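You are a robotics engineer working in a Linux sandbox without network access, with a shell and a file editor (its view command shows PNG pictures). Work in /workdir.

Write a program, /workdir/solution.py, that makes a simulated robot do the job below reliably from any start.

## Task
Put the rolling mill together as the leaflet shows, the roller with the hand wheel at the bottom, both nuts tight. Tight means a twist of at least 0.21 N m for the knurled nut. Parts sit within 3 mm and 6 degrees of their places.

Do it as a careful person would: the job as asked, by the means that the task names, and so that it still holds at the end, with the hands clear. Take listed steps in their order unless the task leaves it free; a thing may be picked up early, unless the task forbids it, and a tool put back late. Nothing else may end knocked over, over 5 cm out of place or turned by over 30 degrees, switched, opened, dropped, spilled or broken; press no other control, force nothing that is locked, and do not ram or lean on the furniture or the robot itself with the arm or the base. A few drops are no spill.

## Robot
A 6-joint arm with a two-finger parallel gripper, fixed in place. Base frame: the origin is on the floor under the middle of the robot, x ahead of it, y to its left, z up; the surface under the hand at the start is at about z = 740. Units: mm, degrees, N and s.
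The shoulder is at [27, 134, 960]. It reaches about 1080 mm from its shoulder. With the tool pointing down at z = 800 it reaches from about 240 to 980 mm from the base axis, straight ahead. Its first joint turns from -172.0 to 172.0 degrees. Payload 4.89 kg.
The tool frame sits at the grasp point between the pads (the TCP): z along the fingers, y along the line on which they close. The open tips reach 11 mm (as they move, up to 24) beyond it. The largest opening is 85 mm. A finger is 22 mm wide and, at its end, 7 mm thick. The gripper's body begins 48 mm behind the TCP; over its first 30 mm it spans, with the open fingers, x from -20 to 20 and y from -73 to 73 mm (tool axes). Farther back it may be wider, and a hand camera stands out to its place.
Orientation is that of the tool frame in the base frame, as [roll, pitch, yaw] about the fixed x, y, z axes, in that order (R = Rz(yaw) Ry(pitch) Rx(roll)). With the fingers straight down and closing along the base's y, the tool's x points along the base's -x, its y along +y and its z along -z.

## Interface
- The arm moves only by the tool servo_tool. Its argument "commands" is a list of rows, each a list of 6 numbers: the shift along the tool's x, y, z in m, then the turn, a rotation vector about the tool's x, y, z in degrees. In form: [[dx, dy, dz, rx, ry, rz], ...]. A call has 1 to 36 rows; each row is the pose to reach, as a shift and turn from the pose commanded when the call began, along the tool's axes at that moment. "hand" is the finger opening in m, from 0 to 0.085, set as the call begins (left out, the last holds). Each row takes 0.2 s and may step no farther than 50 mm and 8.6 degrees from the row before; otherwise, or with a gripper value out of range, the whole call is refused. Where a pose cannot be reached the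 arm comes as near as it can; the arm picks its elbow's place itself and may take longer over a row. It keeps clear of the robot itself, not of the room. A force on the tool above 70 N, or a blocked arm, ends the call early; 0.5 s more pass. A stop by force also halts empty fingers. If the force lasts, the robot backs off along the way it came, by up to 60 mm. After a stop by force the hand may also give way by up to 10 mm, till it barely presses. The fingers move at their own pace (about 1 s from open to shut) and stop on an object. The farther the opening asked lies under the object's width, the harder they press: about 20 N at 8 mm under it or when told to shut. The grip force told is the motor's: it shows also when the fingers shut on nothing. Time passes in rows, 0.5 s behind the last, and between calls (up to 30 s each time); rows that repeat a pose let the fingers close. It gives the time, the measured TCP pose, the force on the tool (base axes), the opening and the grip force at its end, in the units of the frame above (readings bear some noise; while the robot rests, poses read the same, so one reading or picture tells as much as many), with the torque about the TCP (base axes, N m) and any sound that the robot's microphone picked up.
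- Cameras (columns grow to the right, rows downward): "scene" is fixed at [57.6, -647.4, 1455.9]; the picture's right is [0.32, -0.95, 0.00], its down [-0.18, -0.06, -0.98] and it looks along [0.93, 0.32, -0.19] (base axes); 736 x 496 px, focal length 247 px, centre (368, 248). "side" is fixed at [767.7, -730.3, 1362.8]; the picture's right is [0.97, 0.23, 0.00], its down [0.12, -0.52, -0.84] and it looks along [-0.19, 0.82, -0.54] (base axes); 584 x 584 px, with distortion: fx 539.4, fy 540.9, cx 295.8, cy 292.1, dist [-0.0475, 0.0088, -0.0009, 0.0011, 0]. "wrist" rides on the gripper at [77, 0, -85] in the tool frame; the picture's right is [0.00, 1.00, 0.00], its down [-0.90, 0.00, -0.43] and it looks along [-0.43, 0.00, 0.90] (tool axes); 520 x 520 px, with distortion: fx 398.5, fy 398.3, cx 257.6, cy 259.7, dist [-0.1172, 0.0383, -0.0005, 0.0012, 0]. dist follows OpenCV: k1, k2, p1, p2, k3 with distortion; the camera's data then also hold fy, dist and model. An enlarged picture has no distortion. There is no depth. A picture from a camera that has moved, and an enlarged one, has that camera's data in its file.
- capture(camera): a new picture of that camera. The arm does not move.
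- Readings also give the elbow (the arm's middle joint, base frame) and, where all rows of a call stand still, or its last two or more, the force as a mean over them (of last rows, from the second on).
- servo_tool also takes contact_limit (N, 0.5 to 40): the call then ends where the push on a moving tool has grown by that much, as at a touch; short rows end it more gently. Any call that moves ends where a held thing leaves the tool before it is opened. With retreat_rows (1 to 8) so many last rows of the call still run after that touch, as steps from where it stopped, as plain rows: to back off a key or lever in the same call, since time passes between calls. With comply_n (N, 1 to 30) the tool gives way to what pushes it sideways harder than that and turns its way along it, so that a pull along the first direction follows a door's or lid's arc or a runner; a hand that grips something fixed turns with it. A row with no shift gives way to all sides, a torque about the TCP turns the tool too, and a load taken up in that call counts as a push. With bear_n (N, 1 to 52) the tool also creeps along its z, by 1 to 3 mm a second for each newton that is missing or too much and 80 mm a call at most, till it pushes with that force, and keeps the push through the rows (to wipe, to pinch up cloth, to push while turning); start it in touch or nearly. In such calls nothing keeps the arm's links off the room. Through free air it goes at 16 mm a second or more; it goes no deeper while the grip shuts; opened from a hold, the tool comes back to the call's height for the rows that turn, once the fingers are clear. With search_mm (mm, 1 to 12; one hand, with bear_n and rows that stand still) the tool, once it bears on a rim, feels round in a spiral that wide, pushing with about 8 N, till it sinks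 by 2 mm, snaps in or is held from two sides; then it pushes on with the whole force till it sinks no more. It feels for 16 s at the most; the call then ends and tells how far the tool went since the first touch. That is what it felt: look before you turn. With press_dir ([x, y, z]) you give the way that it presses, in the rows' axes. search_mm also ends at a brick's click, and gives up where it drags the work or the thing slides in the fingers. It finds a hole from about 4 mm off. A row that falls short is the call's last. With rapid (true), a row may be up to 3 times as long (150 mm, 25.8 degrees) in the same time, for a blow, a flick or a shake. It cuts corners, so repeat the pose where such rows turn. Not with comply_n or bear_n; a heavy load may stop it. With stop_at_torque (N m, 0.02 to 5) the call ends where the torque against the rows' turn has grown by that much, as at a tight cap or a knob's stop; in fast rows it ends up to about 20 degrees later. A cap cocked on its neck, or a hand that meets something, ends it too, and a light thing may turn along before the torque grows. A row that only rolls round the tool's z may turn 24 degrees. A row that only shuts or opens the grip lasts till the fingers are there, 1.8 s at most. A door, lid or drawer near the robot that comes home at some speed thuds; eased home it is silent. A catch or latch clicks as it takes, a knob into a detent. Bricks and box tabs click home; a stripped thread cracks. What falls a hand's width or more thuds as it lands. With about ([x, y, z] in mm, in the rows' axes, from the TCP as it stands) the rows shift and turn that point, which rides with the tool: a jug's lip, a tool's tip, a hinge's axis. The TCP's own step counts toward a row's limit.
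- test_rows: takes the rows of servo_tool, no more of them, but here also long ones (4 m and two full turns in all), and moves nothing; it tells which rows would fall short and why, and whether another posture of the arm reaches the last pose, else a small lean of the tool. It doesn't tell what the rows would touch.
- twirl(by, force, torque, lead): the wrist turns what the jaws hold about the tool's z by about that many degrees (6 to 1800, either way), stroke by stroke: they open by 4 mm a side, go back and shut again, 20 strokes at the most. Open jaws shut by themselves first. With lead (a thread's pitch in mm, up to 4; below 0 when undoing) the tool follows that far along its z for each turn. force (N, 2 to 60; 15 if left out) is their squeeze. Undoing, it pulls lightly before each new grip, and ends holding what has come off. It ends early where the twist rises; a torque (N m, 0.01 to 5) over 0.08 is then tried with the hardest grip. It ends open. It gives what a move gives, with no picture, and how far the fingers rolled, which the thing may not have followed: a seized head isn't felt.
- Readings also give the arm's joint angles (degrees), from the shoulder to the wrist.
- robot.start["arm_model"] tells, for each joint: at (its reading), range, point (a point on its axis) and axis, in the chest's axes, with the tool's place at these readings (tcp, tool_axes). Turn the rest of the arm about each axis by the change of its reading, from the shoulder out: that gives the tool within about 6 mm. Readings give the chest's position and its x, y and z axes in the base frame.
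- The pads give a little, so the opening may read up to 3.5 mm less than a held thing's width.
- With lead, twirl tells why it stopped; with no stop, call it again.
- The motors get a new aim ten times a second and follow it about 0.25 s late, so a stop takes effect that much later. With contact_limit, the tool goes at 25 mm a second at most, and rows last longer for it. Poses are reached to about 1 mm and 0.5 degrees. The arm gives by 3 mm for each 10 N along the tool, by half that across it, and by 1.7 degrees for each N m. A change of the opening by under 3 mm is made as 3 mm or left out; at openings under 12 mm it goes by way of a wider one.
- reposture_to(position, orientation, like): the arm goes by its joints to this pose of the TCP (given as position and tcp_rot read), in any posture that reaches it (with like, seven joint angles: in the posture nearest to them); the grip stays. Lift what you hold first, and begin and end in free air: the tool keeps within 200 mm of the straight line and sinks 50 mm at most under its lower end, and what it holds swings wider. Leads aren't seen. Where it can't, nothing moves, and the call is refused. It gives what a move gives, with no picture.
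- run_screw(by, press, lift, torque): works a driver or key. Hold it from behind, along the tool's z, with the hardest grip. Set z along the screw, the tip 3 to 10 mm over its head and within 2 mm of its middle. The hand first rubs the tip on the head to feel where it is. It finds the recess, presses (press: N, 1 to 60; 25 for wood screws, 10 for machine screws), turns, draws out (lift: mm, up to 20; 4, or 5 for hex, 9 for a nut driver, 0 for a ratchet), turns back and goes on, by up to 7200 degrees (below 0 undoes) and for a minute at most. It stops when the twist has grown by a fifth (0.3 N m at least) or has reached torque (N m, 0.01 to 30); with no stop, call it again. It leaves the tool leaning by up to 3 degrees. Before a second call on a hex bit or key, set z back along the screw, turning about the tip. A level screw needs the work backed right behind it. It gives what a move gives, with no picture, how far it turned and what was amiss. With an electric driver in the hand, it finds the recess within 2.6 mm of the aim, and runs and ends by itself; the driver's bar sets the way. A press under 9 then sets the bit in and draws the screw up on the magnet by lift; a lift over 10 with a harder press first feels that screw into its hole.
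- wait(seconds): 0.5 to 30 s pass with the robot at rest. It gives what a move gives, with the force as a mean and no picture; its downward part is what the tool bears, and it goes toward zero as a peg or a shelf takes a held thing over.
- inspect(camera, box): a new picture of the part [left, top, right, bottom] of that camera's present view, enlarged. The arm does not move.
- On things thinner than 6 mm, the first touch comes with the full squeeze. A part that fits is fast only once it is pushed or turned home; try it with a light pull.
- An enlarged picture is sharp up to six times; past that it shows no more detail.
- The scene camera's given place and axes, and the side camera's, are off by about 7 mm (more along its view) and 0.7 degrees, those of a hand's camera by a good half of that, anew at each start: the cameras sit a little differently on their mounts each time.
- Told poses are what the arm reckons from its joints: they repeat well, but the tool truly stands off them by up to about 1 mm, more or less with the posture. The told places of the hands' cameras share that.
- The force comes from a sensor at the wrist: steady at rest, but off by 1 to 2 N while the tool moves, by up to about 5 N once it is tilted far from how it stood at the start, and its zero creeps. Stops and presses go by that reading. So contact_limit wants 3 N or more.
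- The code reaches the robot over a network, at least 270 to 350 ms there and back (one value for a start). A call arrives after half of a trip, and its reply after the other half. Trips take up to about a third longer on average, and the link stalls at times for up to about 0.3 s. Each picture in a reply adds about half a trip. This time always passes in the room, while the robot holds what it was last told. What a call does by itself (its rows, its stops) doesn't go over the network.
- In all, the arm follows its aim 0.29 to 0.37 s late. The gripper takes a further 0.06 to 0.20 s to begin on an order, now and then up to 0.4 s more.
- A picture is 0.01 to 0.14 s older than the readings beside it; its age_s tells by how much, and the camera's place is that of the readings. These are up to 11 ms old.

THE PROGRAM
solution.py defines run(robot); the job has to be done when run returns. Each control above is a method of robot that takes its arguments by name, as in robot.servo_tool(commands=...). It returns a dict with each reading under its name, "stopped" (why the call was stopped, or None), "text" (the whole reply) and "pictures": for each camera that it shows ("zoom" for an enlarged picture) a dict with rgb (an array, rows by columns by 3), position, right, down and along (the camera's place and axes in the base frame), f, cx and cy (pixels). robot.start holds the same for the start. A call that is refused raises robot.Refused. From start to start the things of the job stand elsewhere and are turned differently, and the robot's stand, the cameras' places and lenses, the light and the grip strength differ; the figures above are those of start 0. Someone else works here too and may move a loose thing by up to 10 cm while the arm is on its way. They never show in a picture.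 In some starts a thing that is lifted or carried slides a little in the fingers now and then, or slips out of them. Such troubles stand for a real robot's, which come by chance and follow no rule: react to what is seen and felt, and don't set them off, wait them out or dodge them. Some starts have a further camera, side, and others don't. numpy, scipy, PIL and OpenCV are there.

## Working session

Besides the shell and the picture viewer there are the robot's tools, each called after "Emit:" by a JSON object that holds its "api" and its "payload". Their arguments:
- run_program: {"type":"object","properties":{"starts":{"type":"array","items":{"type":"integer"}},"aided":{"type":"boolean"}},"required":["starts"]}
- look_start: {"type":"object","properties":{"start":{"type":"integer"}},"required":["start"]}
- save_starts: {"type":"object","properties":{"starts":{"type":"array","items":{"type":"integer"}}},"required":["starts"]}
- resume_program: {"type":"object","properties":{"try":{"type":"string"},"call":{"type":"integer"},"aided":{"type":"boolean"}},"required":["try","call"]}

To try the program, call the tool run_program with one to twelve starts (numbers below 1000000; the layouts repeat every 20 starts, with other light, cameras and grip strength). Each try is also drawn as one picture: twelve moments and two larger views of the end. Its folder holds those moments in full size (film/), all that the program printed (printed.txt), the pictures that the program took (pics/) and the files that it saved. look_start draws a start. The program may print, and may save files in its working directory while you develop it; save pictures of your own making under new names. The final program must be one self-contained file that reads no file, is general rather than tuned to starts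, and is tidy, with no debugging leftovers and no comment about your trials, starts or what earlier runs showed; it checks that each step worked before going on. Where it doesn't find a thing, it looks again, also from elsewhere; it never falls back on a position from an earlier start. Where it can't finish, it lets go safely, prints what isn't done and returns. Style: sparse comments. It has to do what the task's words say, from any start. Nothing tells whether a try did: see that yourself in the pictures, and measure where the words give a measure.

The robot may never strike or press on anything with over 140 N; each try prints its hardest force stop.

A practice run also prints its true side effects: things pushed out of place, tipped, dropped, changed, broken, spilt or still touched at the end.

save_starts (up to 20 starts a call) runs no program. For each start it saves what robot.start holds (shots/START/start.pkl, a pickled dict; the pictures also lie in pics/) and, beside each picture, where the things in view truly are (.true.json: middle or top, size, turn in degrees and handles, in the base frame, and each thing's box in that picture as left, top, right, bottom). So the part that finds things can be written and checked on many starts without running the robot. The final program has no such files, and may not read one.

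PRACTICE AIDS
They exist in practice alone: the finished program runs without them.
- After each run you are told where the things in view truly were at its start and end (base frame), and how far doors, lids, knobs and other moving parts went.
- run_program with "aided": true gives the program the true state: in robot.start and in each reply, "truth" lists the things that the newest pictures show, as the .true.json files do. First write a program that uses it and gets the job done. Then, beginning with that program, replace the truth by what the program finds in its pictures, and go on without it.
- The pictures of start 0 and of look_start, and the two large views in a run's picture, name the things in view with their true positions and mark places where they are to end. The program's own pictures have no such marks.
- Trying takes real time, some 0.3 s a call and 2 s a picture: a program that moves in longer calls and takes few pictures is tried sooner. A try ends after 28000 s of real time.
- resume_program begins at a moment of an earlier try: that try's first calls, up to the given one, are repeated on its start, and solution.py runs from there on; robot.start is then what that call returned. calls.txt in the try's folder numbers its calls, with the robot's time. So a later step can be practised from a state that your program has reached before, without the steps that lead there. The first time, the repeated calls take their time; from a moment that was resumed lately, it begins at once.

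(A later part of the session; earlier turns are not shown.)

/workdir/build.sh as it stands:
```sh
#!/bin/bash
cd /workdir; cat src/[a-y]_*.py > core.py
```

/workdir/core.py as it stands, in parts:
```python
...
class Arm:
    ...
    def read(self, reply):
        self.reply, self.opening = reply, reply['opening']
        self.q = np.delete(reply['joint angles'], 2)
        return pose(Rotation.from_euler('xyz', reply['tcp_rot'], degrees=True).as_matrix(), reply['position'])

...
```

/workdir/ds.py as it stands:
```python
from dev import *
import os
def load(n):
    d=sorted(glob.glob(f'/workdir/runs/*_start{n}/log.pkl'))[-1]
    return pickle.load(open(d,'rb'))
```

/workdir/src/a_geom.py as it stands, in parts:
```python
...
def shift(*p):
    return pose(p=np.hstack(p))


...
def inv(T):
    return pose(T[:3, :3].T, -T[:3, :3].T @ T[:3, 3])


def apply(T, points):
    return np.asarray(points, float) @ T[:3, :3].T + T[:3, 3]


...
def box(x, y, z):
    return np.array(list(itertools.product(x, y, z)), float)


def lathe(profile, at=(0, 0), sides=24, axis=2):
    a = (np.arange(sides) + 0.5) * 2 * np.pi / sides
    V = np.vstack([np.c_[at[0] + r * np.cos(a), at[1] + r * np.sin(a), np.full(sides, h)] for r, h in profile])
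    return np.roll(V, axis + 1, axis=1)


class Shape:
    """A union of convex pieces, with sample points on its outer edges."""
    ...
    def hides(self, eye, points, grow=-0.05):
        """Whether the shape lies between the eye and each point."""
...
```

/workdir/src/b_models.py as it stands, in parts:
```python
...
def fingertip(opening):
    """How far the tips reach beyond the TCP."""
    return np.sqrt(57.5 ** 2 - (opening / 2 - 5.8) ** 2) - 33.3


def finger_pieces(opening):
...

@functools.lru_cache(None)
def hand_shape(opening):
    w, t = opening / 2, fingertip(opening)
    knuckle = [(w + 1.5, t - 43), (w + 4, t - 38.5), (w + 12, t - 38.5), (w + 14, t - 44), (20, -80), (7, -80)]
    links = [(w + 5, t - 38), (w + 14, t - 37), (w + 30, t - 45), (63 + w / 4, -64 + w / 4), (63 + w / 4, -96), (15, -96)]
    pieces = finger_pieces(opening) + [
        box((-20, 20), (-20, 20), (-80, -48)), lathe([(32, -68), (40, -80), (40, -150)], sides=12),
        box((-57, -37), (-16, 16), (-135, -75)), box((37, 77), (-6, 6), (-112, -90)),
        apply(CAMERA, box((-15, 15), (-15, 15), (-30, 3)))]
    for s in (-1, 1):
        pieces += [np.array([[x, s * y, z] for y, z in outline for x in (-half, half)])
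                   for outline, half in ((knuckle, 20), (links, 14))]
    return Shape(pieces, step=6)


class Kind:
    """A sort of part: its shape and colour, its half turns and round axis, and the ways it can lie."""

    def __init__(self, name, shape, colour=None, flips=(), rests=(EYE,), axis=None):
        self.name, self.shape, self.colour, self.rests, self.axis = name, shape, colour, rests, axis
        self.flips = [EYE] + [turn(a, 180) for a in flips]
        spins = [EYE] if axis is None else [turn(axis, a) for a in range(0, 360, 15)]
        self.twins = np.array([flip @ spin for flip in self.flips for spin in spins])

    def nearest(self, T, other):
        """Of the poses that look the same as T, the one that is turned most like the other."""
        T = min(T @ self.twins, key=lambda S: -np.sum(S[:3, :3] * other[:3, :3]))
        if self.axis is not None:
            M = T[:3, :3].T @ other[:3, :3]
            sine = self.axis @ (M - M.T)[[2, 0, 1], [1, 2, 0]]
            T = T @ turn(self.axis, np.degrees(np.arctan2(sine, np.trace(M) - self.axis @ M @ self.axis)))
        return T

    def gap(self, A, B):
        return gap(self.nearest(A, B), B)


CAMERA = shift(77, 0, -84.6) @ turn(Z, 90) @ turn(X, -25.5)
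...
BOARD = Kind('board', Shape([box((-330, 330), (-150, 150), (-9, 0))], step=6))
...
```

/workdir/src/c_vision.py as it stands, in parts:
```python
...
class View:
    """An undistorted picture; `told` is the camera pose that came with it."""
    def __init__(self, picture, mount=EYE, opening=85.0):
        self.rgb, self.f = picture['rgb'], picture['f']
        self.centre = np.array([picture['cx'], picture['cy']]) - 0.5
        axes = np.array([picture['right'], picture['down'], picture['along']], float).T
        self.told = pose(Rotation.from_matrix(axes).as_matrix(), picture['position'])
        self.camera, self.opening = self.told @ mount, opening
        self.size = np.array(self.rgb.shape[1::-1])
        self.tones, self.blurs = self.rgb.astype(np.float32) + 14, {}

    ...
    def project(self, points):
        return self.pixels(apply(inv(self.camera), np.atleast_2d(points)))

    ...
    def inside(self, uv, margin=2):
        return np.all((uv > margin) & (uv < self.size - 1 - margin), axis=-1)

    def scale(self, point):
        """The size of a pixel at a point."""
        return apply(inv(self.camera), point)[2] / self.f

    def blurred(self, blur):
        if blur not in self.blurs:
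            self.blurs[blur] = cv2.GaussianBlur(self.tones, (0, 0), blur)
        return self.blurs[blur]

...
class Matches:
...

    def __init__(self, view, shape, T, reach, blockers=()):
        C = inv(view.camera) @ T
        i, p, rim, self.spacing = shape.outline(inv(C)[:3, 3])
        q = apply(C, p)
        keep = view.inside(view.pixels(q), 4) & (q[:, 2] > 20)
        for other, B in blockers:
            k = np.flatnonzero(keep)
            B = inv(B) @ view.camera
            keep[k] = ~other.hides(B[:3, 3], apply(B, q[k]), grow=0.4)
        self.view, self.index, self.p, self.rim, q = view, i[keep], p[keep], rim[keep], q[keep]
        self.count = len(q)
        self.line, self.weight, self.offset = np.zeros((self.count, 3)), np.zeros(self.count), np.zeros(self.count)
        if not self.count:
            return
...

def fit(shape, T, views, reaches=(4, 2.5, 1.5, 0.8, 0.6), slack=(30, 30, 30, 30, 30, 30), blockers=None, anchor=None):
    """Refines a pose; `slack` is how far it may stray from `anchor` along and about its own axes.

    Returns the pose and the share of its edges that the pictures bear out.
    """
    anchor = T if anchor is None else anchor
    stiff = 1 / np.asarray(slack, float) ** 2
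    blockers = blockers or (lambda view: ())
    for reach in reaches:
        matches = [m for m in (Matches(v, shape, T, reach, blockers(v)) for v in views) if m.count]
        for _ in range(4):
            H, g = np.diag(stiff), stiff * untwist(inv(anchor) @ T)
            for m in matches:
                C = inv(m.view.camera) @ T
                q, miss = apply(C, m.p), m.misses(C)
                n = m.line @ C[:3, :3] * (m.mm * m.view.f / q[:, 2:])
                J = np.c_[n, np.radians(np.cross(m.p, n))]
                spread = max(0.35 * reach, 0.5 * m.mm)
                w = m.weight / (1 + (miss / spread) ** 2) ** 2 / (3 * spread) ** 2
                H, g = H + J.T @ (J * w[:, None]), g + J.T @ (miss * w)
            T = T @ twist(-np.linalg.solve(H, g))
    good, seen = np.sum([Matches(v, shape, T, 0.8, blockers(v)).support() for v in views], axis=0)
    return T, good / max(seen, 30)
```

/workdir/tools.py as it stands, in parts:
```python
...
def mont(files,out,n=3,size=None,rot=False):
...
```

View /workdir/tmp/m.png

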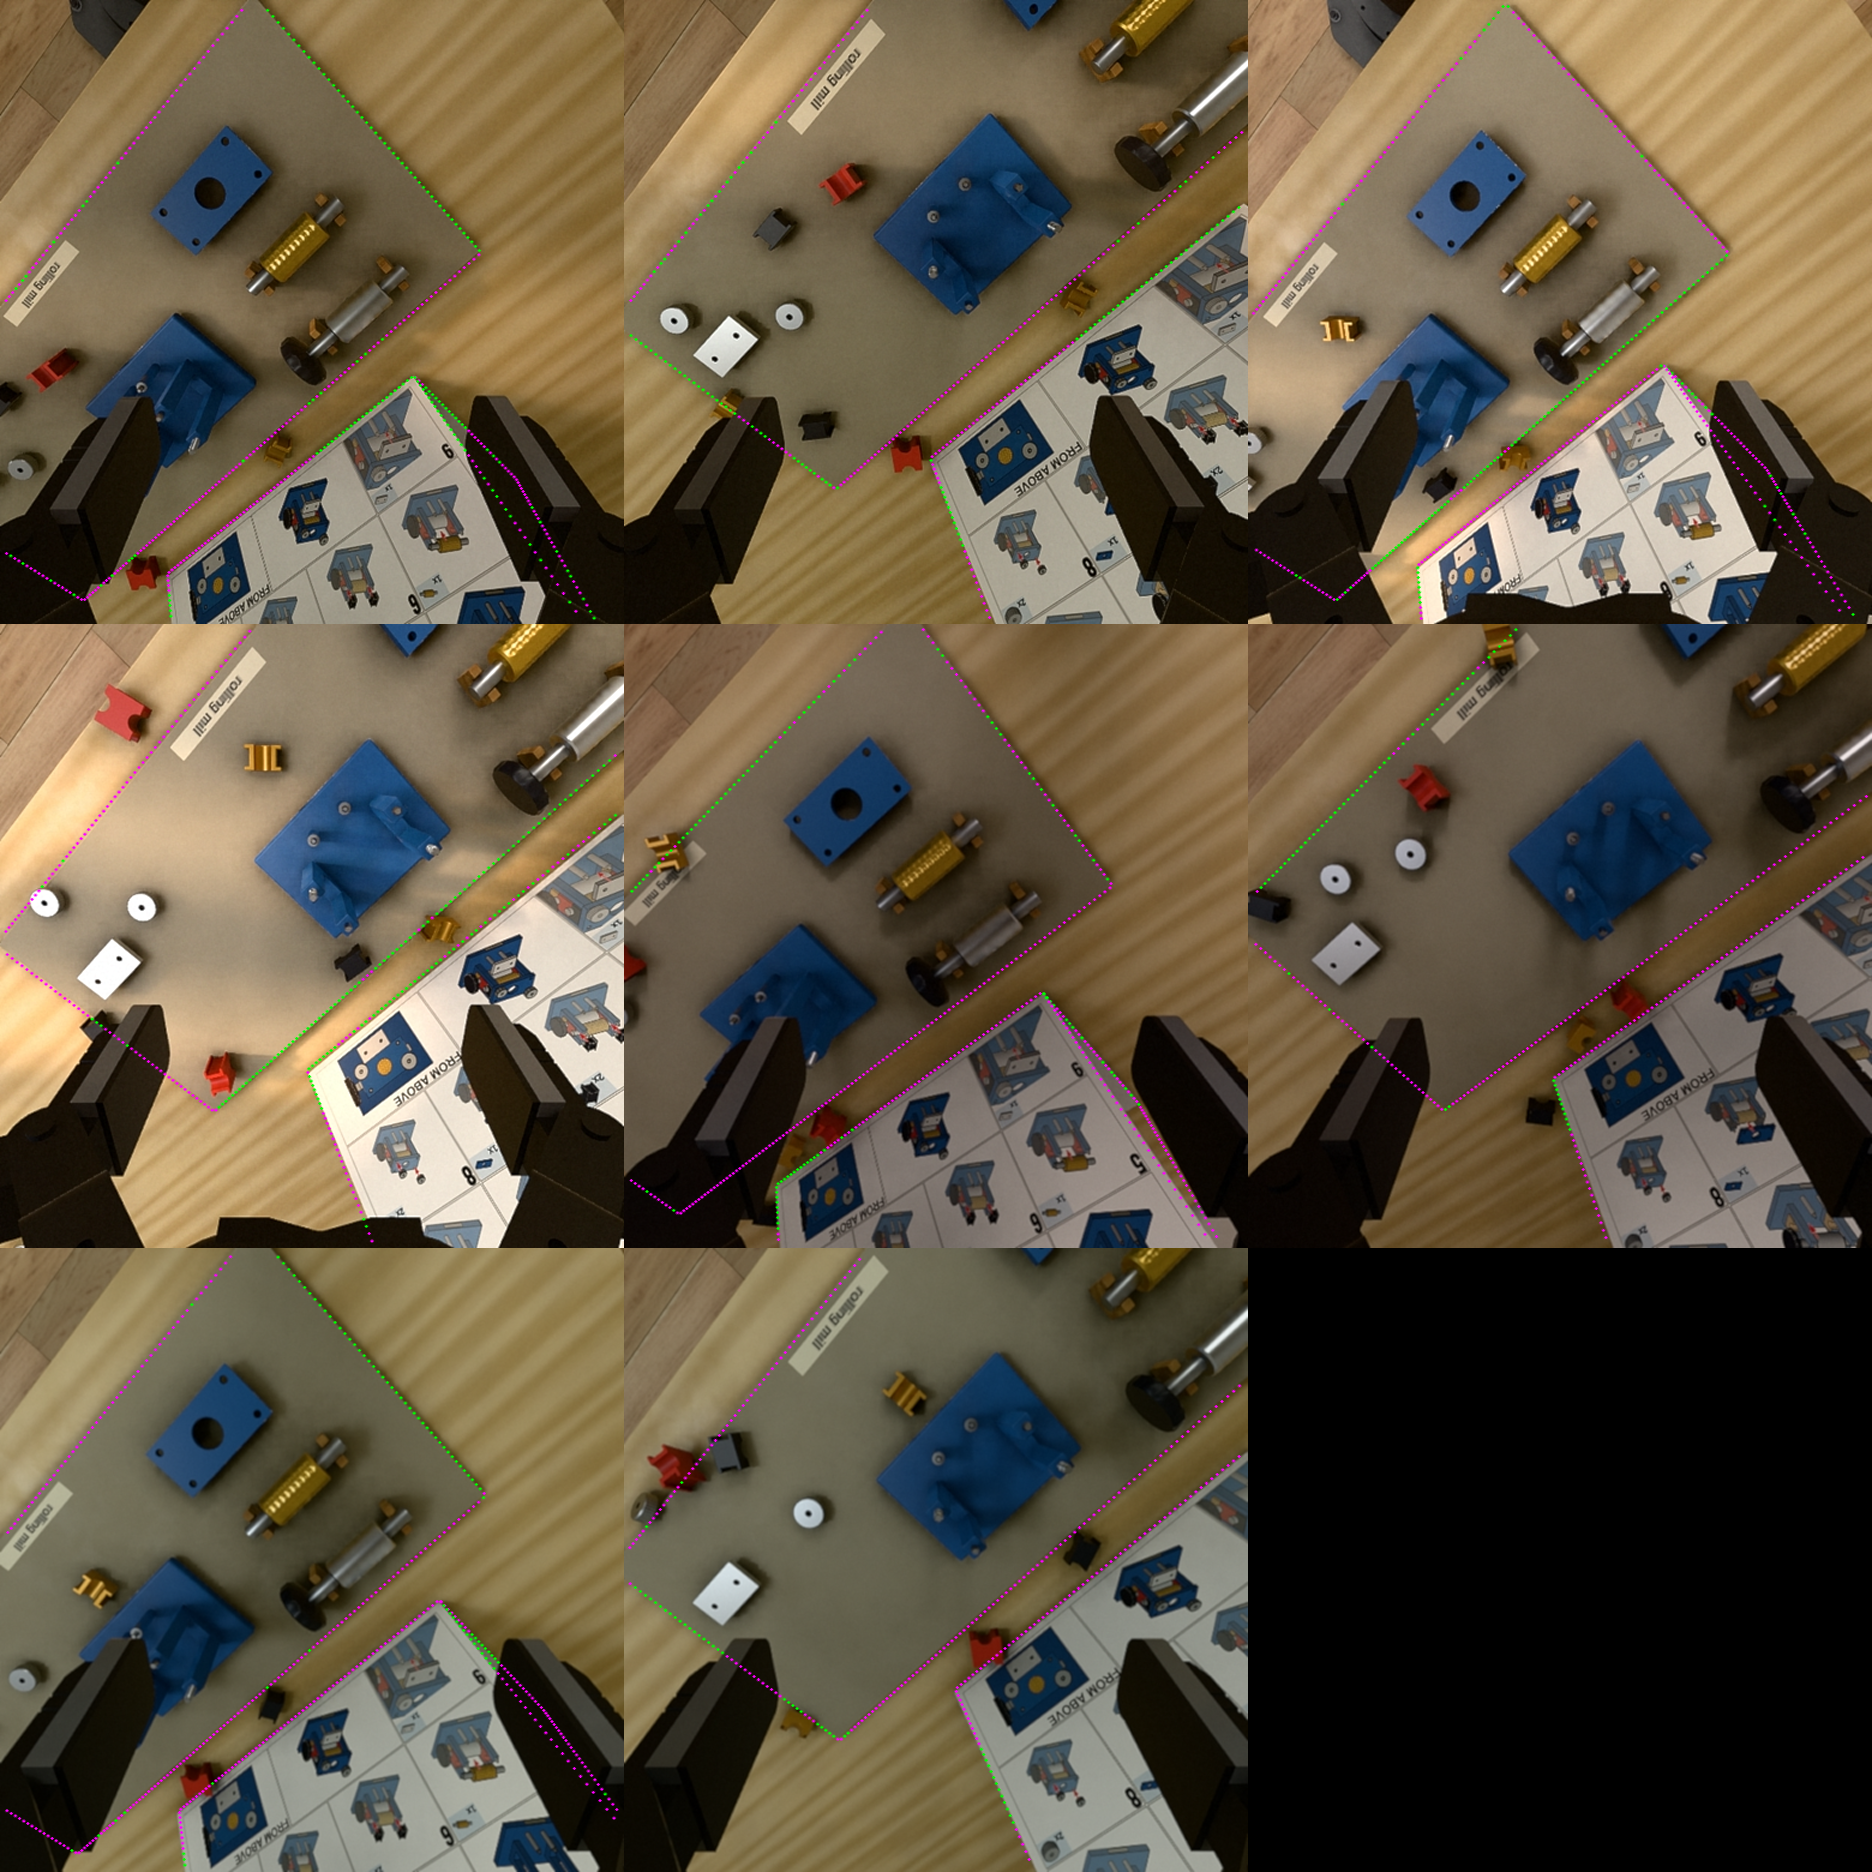

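```bash
cd /workdir && export OMP_NUM_THREADS=1 OPENBLAS_NUM_THREADS=1; python3 - <<'E'
s=open('src/b_models.py').read()
a=s.index('@functools.lru_cache'); b=s.index('class Kind')
s=s[:a]+'''@functools.lru_cache(None)
def hand_shape(opening, whole=True):
    """The whole hand, or only the parts that its camera sees."""
    w, t = opening / 2, fingertip(opening)
    knuckle = [(w + 1.5, t - 43), (w + 4, t - 38.5), (w + 12, t - 38.5), (w + 14, t - 44), (20, -80), (7, -80)]
    links = [(w + 5, t - 38), (w + 14, t - 37), (w + 30, t - 45), (63 + w / 4, -64 + w / 4), (63 + w / 4, -96), (15, -96)]
    pieces = finger_pieces(opening) + [box((-20, 20), (-20, 20), (-80, -48))]
    for s in (-1, 1):
        pieces += [np.array([[x, s * y, z] for y, z in outline for x in (-half, half)])
                   for outline, half in ((knuckle, 20), (links, 14))]
    if whole:
        pieces += [lathe([(32, -68), (40, -80), (40, -150)], sides=12), box((-57, -37), (-16, 16), (-135, -75)),
                   box((37, 77), (-6, 6), (-112, -90)), apply(CAMERA, box((-15, 15), (-15, 15), (-30, 3)))]
    return Shape(pieces, step=6)


'''+s[b:]
open('src/b_models.py','w').write(s)
s=open('src/c_vision.py').read()
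s=s.replace('''        self.camera, self.opening = self.told @ mount, opening
''','''        self.camera = self.told @ mount
        self.hand = hand_shape(round(opening), False), self.told @ inv(CAMERA)
''')
s=s.replace('''    def scale(self''','''    def covered(self, shape, T, grow=0.0):
        """The pixels whose line of sight meets a shape."""
        u, v = np.meshgrid(*(np.arange(1.5, n, 4) for n in self.size))
        rays = self.rays(np.c_[u.ravel(), v.ravel()]) @ T[:3, :3]
        eye = apply(inv(T), self.camera[:3, 3])
        mask = shape.hides(eye, eye + 2000 * rays, grow).reshape(u.shape).astype(np.uint8)
        return cv2.resize(mask, self.size, interpolation=cv2.INTER_NEAREST) > 0

    def scale(self''')
s=s.replace("for other, B in blockers:","for other, B in [view.hand, *blockers] if blockers is not None else []:")
s=s.replace("slack=(30, 30, 30, 30, 30, 30), blockers=None, anchor=None):","slack=(30, 30, 30, 30, 30, 30), blockers=(), anchor=None):")
s=s.replace("    blockers = blockers or (lambda view: ())\n","").replace("blockers(v)","blockers")
open('src/c_vision.py','w').write(s)
E
./build.sh; cat > t3.py <<'E'
from ds import *
import collections
mounts=pickle.load(open('tmp/mounts.pkl','rb')); st=collections.defaultdict(list)
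def feat(c): c=np.log(np.asarray(c,float)); return np.stack([c.mean(-1),c[...,0]-c[...,1],c[...,1]-c[...,2]],-1)
ims=[]
for n in range(100,113):
    L=load(n); F=L['F']
    for v in [View(v['pic'],mounts[n]) for v in L['views'] if v['tag'] in('survey',)]:
        hand=v.covered(*v.hand,2); b=v.covered(BOARD.shape,F@shift(0,-45,0))&~hand
        f=feat(v.blurred(1.0)); ref=np.median(f[b],axis=0); f=f-ref
        for k in L['known']:
            if 'centre' not in k or k['name'] in('beige job board','rolling mill leaflet'): continue
            u=v.project(np.array(k['centre']))[0]
            if not v.inside(u,15) or hand[int(u[1]),int(u[0])]: continue
            yy,xx=np.mgrid[:520,:520]; m=np.hypot(xx-u[0],yy-u[1])<8
            st[k['name']].append(np.median(f[m],axis=0))
        for p in([-200,-215,-9],[200,125,-9],[-100,125,-9],[370,0,-9],[100,-215,-9]):
            u=v.project(apply(F,p))[0]
            if v.inside(u,5) and not hand[int(u[1]),int(u[0])]: st['table'].append(f[int(u[1]),int(u[0])])
    if n in(104,107,111,106,110,109):
        v=[View(v['pic'],mounts[n]) for v in L['views'] if v['tag'] in('survey',)][1]
        d=feat(v.blurred(1.0))-feat(cv2.medianBlur(v.rgb,51)+14.)
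        im=np.clip(128+d*[150,500,300],0,255).astype(np.uint8); im[v.covered(*v.hand,2)]//=3; ims.append(im)
for k,x in st.items(): print(k,len(x),np.percentile(x,[0,5,50,95,100],axis=0).T.round(2).tolist())
mont(ims,'tmp/m.png',3,620)
E
python3 t3.py
```

```text
bronze saddle 51 [[-0.82, -0.78, -0.54, 0.01, 0.11], [0.19, 0.22, 0.27, 0.31, 0.32], [0.52, 0.63, 1.08, 1.22, 1.25]]
pressure block 52 [[-1.69, -1.51, -1.16, -0.33, -0.17], [-0.13, -0.13, -0.05, 0.06, 0.08], [-0.29, -0.26, -0.17, 0.03, 0.13]]
plain roller 26 [[-0.05, 0.0, 0.17, 0.38, 0.4], [-0.09, -0.08, -0.05, -0.03, -0.03], [-0.2, -0.17, -0.14, -0.12, -0.11]]
pattern roller 16 [[-0.21, -0.18, -0.08, 0.09, 0.19], [0.11, 0.12, 0.15, 0.17, 0.18], [0.61, 0.65, 0.81, 0.96, 0.97]]
mill yoke 13 [[-1.54, -1.53, -1.41, -1.32, -1.31], [0.01, 0.01, 0.04, 0.12, 0.15], [0.08, 0.1, 0.2, 0.28, 0.28]]
table 101 [[-0.21, -0.12, 0.16, 0.44, 0.55], [0.03, 0.05, 0.07, 0.13, 0.41], [0.08, 0.09, 0.15, 0.33, 0.39]]
spring block 55 [[-1.15, -1.0, -0.82, -0.49, -0.13], [0.74, 0.98, 1.13, 1.24, 1.28], [-0.11, 0.03, 0.29, 0.44, 0.55]]
feed table 26 [[0.52, 0.59, 0.71, 0.85, 0.85], [-0.13, -0.13, -0.09, -0.07, -0.07], [-0.24, -0.23, -0.21, -0.19, -0.18]]
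knurled nut 50 [[-0.27, -0.22, 0.57, 0.89, 0.95], [-0.15, -0.12, -0.09, -0.02, -0.0], [-0.25, -0.25, -0.21, -0.09, -0.06]]
mill frame 13 [[-0.77, -0.76, -0.69, -0.56, -0.48], [-1.05, -1.04, -0.98, -0.79, -0.75], [-0.7, -0.68, -0.65, -0.59, -0.58]]
wax tin 1 [[-0.24, -0.24, -0.24, -0.24, -0.24], [0.29, 0.29, 0.29, 0.29, 0.29], [0.05, 0.05, 0.05, 0.05, 0.05]]
```

View /workdir/tmp/m.png

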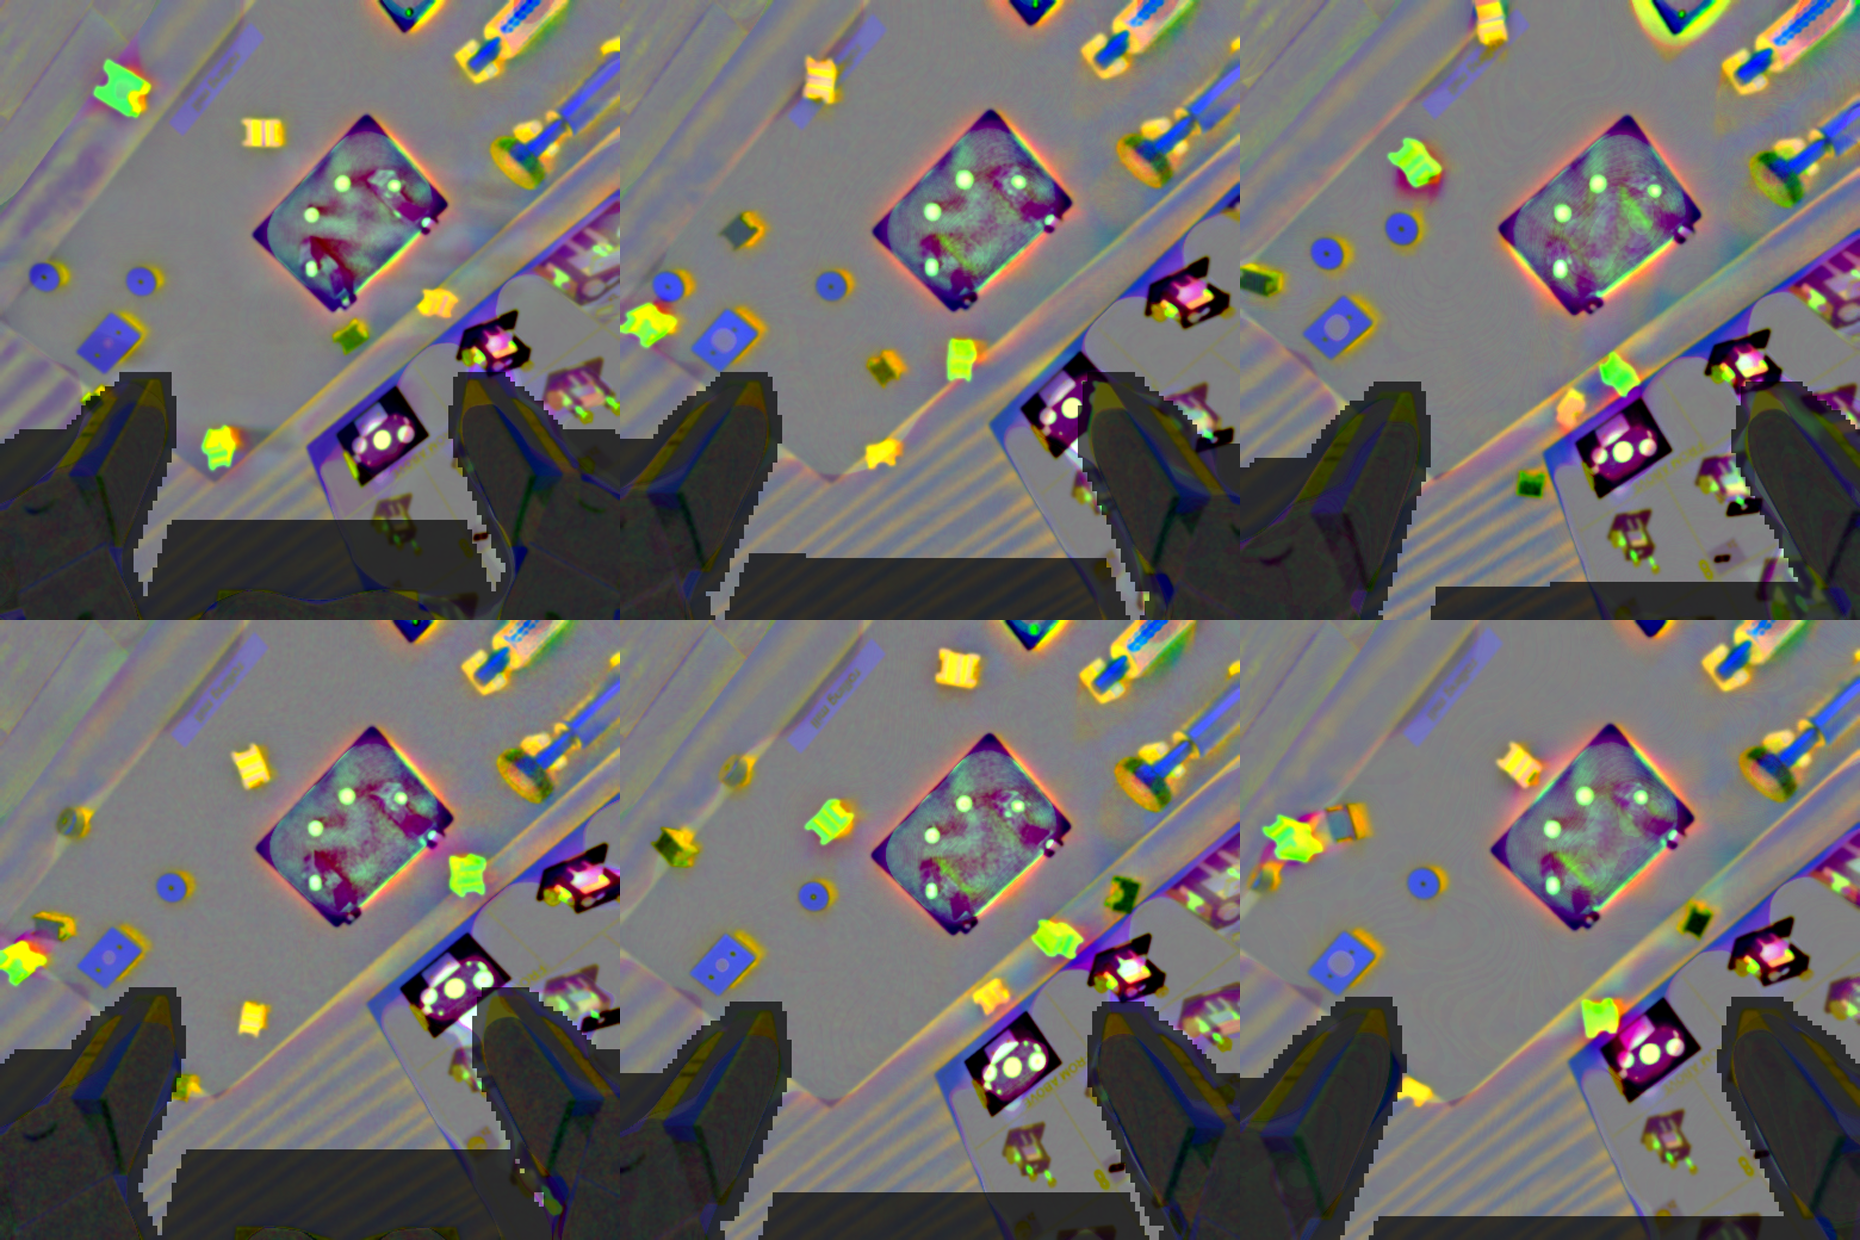

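```bash
cd /workdir; ls; cat build.sh; wc -l src/*.py; cat src/a_geom.py src/b_models.py
```

```text
build.sh
chk.py
collect.py
core.py
dev.py
ds.py
explore_lib.py
fitdims.py
fitdims2.py
fitdims3.py
fitdims4.py
pics
runs
shots
solution.py
src
start0
t1.py
t2.py
t3.py
tmp
tools.py
tri.py
#!/bin/bash
cd /workdir; cat src/[a-y]_*.py > core.py
  151 src/a_geom.py
  121 src/b_models.py
  136 src/c_vision.py
   59 src/d_search.py
   90 src/e_arm.py
   88 src/f_room.py
  645 total
"""Assembles the rolling mill: saddles, hand-wheel roller, spring blocks, pattern roller,
pressure blocks, yoke, two nuts, feed table.

Parts are found by fitting solid models to the edges in the hand camera's pictures.
Poses are 4x4 matrices; lengths are in mm and angles in degrees.
"""
import functools
import itertools

import cv2
import numpy as np
from scipy.spatial import ConvexHull
from scipy.spatial.transform import Rotation

X, Y, Z = np.eye(3)
EYE = np.eye(4)


class Trouble(Exception):
    """A step did not work out."""


# ---------------------------------------------------------------- geometry

def unit(v):
    return v / np.maximum(np.linalg.norm(v, axis=-1, keepdims=True), 1e-9)


def pose(R=EYE[:3, :3], p=(0, 0, 0)):
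    T = EYE.copy()
    T[:3, :3], T[:3, 3] = R, p
    return T


def shift(*p):
    return pose(p=np.hstack(p))


def turn(axis, angle):
    return pose(cv2.Rodrigues(np.radians(angle) * np.asarray(axis, float))[0])


def twist(v):
    return pose(cv2.Rodrigues(np.radians(v[3:]))[0], v[:3])


def untwist(T):
    return np.r_[T[:3, 3], Rotation.from_matrix(T[:3, :3]).as_rotvec(degrees=True)]


def inv(T):
    return pose(T[:3, :3].T, -T[:3, :3].T @ T[:3, 3])


def apply(T, points):
    return np.asarray(points, float) @ T[:3, :3].T + T[:3, 3]


def gap(A, B):
    cosine = (np.sum(A[:3, :3] * B[:3, :3]) - 1) / 2
    return np.linalg.norm(A[:3, 3] - B[:3, 3]), np.degrees(np.arccos(np.clip(cosine, -1, 1)))


def line(A, B, mm, degrees=8):
    """Poses on the straight way from A to B, B included."""
    n = max(1, int(np.ceil(np.max(np.divide(gap(A, B), (mm, degrees))))))
    v = untwist(inv(A) @ B)
    return [A @ twist(v * k / n) for k in range(1, n + 1)]


def angle(a, b):
    return np.degrees(np.arccos(np.clip(unit(a) @ unit(b), -1, 1)))


def box(x, y, z):
    return np.array(list(itertools.product(x, y, z)), float)


def lathe(profile, at=(0, 0), sides=24, axis=2):
    a = (np.arange(sides) + 0.5) * 2 * np.pi / sides
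    V = np.vstack([np.c_[at[0] + r * np.cos(a), at[1] + r * np.sin(a), np.full(sides, h)] for r, h in profile])
    return np.roll(V, axis + 1, axis=1)


class Shape:
    """A union of convex pieces, with sample points on its outer edges."""

    def __init__(self, pieces, holes=(), bevel=0.0, step=1.5):
        self.pieces, self.corners, self.step = pieces, np.vstack(pieces), step
        planes, edges = [], []
        for V, radius in zip(pieces, np.broadcast_to(bevel, len(pieces))):
            hull = ConvexHull(V)
            planes.append(np.unique(hull.equations.round(5), axis=0))
            N = hull.equations[:, :3]
            for i, face in enumerate(hull.simplices):
                for k, j in enumerate(hull.neighbors[i]):
                    if j > i and N[i] @ N[j] < 0.9999:
                        a, b = V[np.delete(face, k)]
                        n = max(1, round(np.linalg.norm(b - a) / step))
                        edges += [[a + (b - a) * (s + 0.5) / n, unit(b - a), N[i], N[j], [radius] * 3]
                                  for s in range(n)]
        self.planes = np.vstack(planes)
        self.first = np.cumsum([0] + [len(p) for p in planes[:-1]])
        edges = np.array(edges)
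        p, n1, n2 = edges[:, 0], edges[:, 2], edges[:, 3]
        c = np.sum(n1 * n2, 1, keepdims=True)
        bare = [self.distance(p + 0.1 * unit(c * a - b) + 0.02 * a) > 0 for a, b in ((n1, n2), (n2, n1))]
        edges = list(edges[bare[0] & bare[1]])
        for x, y, z, r, side in holes:
            for a in np.linspace(0, 2 * np.pi, max(16, int(6 * r / step)), endpoint=False):
                out = np.array([np.cos(a), np.sin(a), 0])
                edges.append([np.array([x, y, z]) + r * out, np.cross(Z, out), side * Z, -out, [0] * 3])
        self.p, self.t, self.n1, self.n2, self.bevel = np.array(edges).transpose(1, 0, 2)
        points = np.vstack([self.corners, self.p])
        self.skin = points[np.unique(np.round(points / 3), axis=0, return_index=True)[1]]
        self.low, self.high = self.corners.min(0), self.corners.max(0)
        self.radius = np.linalg.norm(self.corners, axis=1).max()

    def distance(self, points):
        d = points @ self.planes[:, :3].T + self.planes[:, 3]
        return np.maximum.reduceat(d, self.first, axis=1).min(1)

    def reach(self, points, limit):
        """The least distance of the points, or the limit if that is less."""
        near = points[np.all((points > self.low - limit) & (points < self.high + limit), axis=1)]
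        return min(limit, self.distance(near).min()) if len(near) else limit

    def hides(self, eye, points, grow=-0.05):
        """Whether the shape lies between the eye and each point."""
        height = self.planes[:, :3] @ eye + self.planes[:, 3] - grow
        rate = (points - eye) @ self.planes[:, :3].T
        with np.errstate(divide='ignore', invalid='ignore'):
            t = -height / rate
        enter = np.maximum.reduceat(np.where(rate < 0, t, 0), self.first, axis=1)
        leave = np.minimum.reduceat(np.where(rate >= 0, t, 1), self.first, axis=1)
        return (enter < np.minimum(leave, 1)).any(1)

    def outline(self, eye, most=600):
        """Edge points that face the eye: indices, places, which are on the silhouette, and their spacing."""
        ray = unit(eye - self.p)
        f1, f2 = np.sum(ray * self.n1, 1), np.sum(ray * self.n2, 1)
        c = np.sum(self.n1 * self.n2, 1)
        rim = f1 * f2 < 0
        i = np.flatnonzero(rim | ((f1 > 0) & (f2 > 0) & (c < 0.8)))
        stride = 1 + len(i) // most
        i = i[::stride][~self.hides(eye, self.p[i[::stride]])]
        middle = self.n1[i] + self.n2[i]
        across = unit(np.cross(ray[i], self.t[i]))
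        across *= np.sign(np.sum(across * middle, 1, keepdims=True))
        out = np.where(rim[i, None], across, unit(middle))
        return i, self.p[i] + self.bevel[i] * (out - middle / (1 + c[i, None])), rim[i], stride * self.step


# ---------------------------------------------------------------- the parts and the hand

def block_shape(height, seat_above, seat_below):
    """An H-shaped bearing block with half-round seats; its x runs along the roller."""
    r, h = 7.4, height / 2
    ys = np.r_[-11.6, -r * np.cos(np.linspace(0, np.pi, 11)), 11.6]
    pieces = [np.array([[x, y, s * (h - seat * np.sqrt(max(r * r - y * y, 0)))]
                        for x in (-10.4, 10.4) for y in pair for s, seat in ((1, seat_above), (-1, seat_below))])
              for pair in zip(ys, ys[1:])]
    pieces += [box((7.4 * sx, 10.4 * sx), (11.6 * sy, 16 * sy), (-h, h)) for sx in (-1, 1) for sy in (-1, 1)]
    return Shape(pieces, bevel=0.5, step=1.2)


def roller_shape(wheel):
    pieces = [lathe([(14.5, -30), (16.05, -28.5), (16.05, 28.5), (14.5, 30)], sides=32, axis=0),
              lathe([(7.05, -57), (7.05, 66 if wheel else 57)], axis=0)]
    if wheel:
        pieces.append(lathe([(10, 64), (26.3, 68), (26.3, 80)], sides=32, axis=0))
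    return Shape(pieces)


def frame_shape():
    """The origin is on the board, amid the four posts; x runs to the hand wheel, y away from the feed table."""
    pieces, bevels = [box((-75, 75), (-66, 46), (2, 15.6))], [2.5]
    for sx in (-1, 1):
        pieces += [box((35.05 * sx, 49 * sx), (-12.05, 12.05), (15.6, 30)),
                   lathe([(5, 15.6), (5, 56.4)], (18 * sx, -42), 16),
                   lathe([(2.5, 56.4), (2.5, 61.1), (1.5, 63)], (18 * sx, -42), 12)]
        bevels += [0.9, 0, 0]
        for sy in (-1, 1):
            top = 119.1 if sx != sy else 111
            pieces += [box((35.05 * sx, 49 * sx), (12.05 * sy, 25.95 * sy), (15.6, 101.9)),
                       lathe([(3.04, 101.9), (3.04, top - 1.6), (2, top)], (42 * sx, 19 * sy), 12)]
            bevels += [0.9, 0]
    return Shape(pieces, bevel=bevels, step=2)


def fingertip(opening):
    """How far the tips reach beyond the TCP."""
    return np.sqrt(57.5 ** 2 - (opening / 2 - 5.8) ** 2) - 33.3


def finger_pieces(opening):
    w, t = opening / 2, fingertip(opening)
    pad = [(11, -37.5), (11, -5), (9.7, -1.5), (6.5, 0)]
    back = [(6.65, -7), (11.3, -7), (13.3, -12), (13.3, -37.5), (6.65, -37.5)]
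    pieces = []
    for s in (-1, 1):
        pieces.append(np.array([[sx * x, s * (w + y), t + z] for x, z in pad for y in (0, 6.65) for sx in (-1, 1)]))
        pieces.append(np.array([[x, s * (w + y), t + z] for y, z in back for x in (-7.3, 7.3)]))
    return pieces


@functools.lru_cache(None)
def hand_shape(opening, whole=True):
    """The whole hand, or only the parts that its camera sees."""
    w, t = opening / 2, fingertip(opening)
    knuckle = [(w + 1.5, t - 43), (w + 4, t - 38.5), (w + 12, t - 38.5), (w + 14, t - 44), (20, -80), (7, -80)]
    links = [(w + 5, t - 38), (w + 14, t - 37), (w + 30, t - 45), (63 + w / 4, -64 + w / 4), (63 + w / 4, -96), (15, -96)]
    pieces = finger_pieces(opening) + [box((-20, 20), (-20, 20), (-80, -48))]
    for s in (-1, 1):
        pieces += [np.array([[x, s * y, z] for y, z in outline for x in (-half, half)])
                   for outline, half in ((knuckle, 20), (links, 14))]
    if whole:
        pieces += [lathe([(32, -68), (40, -80), (40, -150)], sides=12), box((-57, -37), (-16, 16), (-135, -75)),
                   box((37, 77), (-6, 6), (-112, -90)), apply(CAMERA, box((-15, 15), (-15, 15), (-30, 3)))]
    return Shape(pieces, step=6)


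class Kind:
    """A sort of part: its shape and colour, its half turns and round axis, and the ways it can lie."""

    def __init__(self, name, shape, colour=None, flips=(), rests=(EYE,), axis=None):
        self.name, self.shape, self.colour, self.rests, self.axis = name, shape, colour, rests, axis
        self.flips = [EYE] + [turn(a, 180) for a in flips]
        spins = [EYE] if axis is None else [turn(axis, a) for a in range(0, 360, 15)]
        self.twins = np.array([flip @ spin for flip in self.flips for spin in spins])

    def nearest(self, T, other):
        """Of the poses that look the same as T, the one that is turned most like the other."""
        T = min(T @ self.twins, key=lambda S: -np.sum(S[:3, :3] * other[:3, :3]))
        if self.axis is not None:
            M = T[:3, :3].T @ other[:3, :3]
            sine = self.axis @ (M - M.T)[[2, 0, 1], [1, 2, 0]]
            T = T @ turn(self.axis, np.degrees(np.arctan2(sine, np.trace(M) - self.axis @ M @ self.axis)))
        return T

    def gap(self, A, B):
        return gap(self.nearest(A, B), B)


CAMERA = shift(77, 0, -84.6) @ turn(Z, 90) @ turn(X, -25.5)
BLOCK_RESTS = [EYE, turn(Y, 90), turn(X, 90), turn(X, 180)]
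FRAME = Kind('mill frame', frame_shape(), 'blue')
SADDLE = Kind('bronze saddle', block_shape(18, 1, 0), 'gold', [Z], BLOCK_RESTS)
SPRING = Kind('spring block', block_shape(33, 1, 1), 'red', [X, Y, Z], BLOCK_RESTS[:3])
PRESSURE = Kind('pressure block', block_shape(20, 0, 1), 'black', [Z], BLOCK_RESTS)
PLAIN = Kind('plain roller', roller_shape(True), 'black', axis=X)
PATTERN = Kind('pattern roller', roller_shape(False), 'gold', [Z], axis=X)
YOKE = Kind('mill yoke', Shape(
    [box((-52, 52), (-27, 27), (-5, 5))],
    [(x, y, 5 * s, 3.5, s) for x in (-42, 42) for y in (-19, 19) for s in (-1, 1)]
    + [(0, 0, 5 * s, 14, s) for s in (-1, 1)], 0.2), 'blue', [X, Y, Z])
FEED = Kind('feed table', Shape(
    [box((-30, 30), (-18, 18), (-4, 4))],
    [(x, 0, 4 * s, 3.1, s) for x in (-18, 18) for s in (-1, 1)], 0.4), 'steel', [X, Y, Z])
NUT = Kind('knurled nut', Shape(
    [lathe([(13.2, -4), (13.85, -3.2), (13.85, 6.6), (13.2, 7.5)], sides=32), lathe([(8.5, -7.5), (8.5, -4)])],
    [(0, 0, 7.5 * s, 3.3, s) for s in (-1, 1)], step=1.2), 'steel', (), [EYE, turn(X, 90), turn(X, 180)], Z)
BOARD = Kind('board', Shape([box((-330, 330), (-150, 150), (-9, 0))], step=6))
LEAFLET = Kind('leaflet', Shape(
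    [np.array([[x, y, z] for x in (-210, 210) for y, z in ((0, 0), (135, 265), (193, 0))])], step=6))
BLOCKS = (SADDLE, SPRING, PRESSURE)

# The leaflet's steps, with each part's place in the frame.
STEPS = [(SADDLE, (-42, 0, 39)), (SADDLE, (42, 0, 39)), (PLAIN, (0, 0, 47.6)),
         (SPRING, (-42, 0, 64.5)), (SPRING, (42, 0, 64.5)), (PATTERN, (0, 0, 80.6)),
         (PRESSURE, (-42, 0, 91)), (PRESSURE, (42, 0, 91)), (YOKE, (0, 0, 107)),
         (NUT, (-42, 19, 119.5)), (NUT, (42, -19, 119.5)), (FEED, (0, -42, 60.4))]
```

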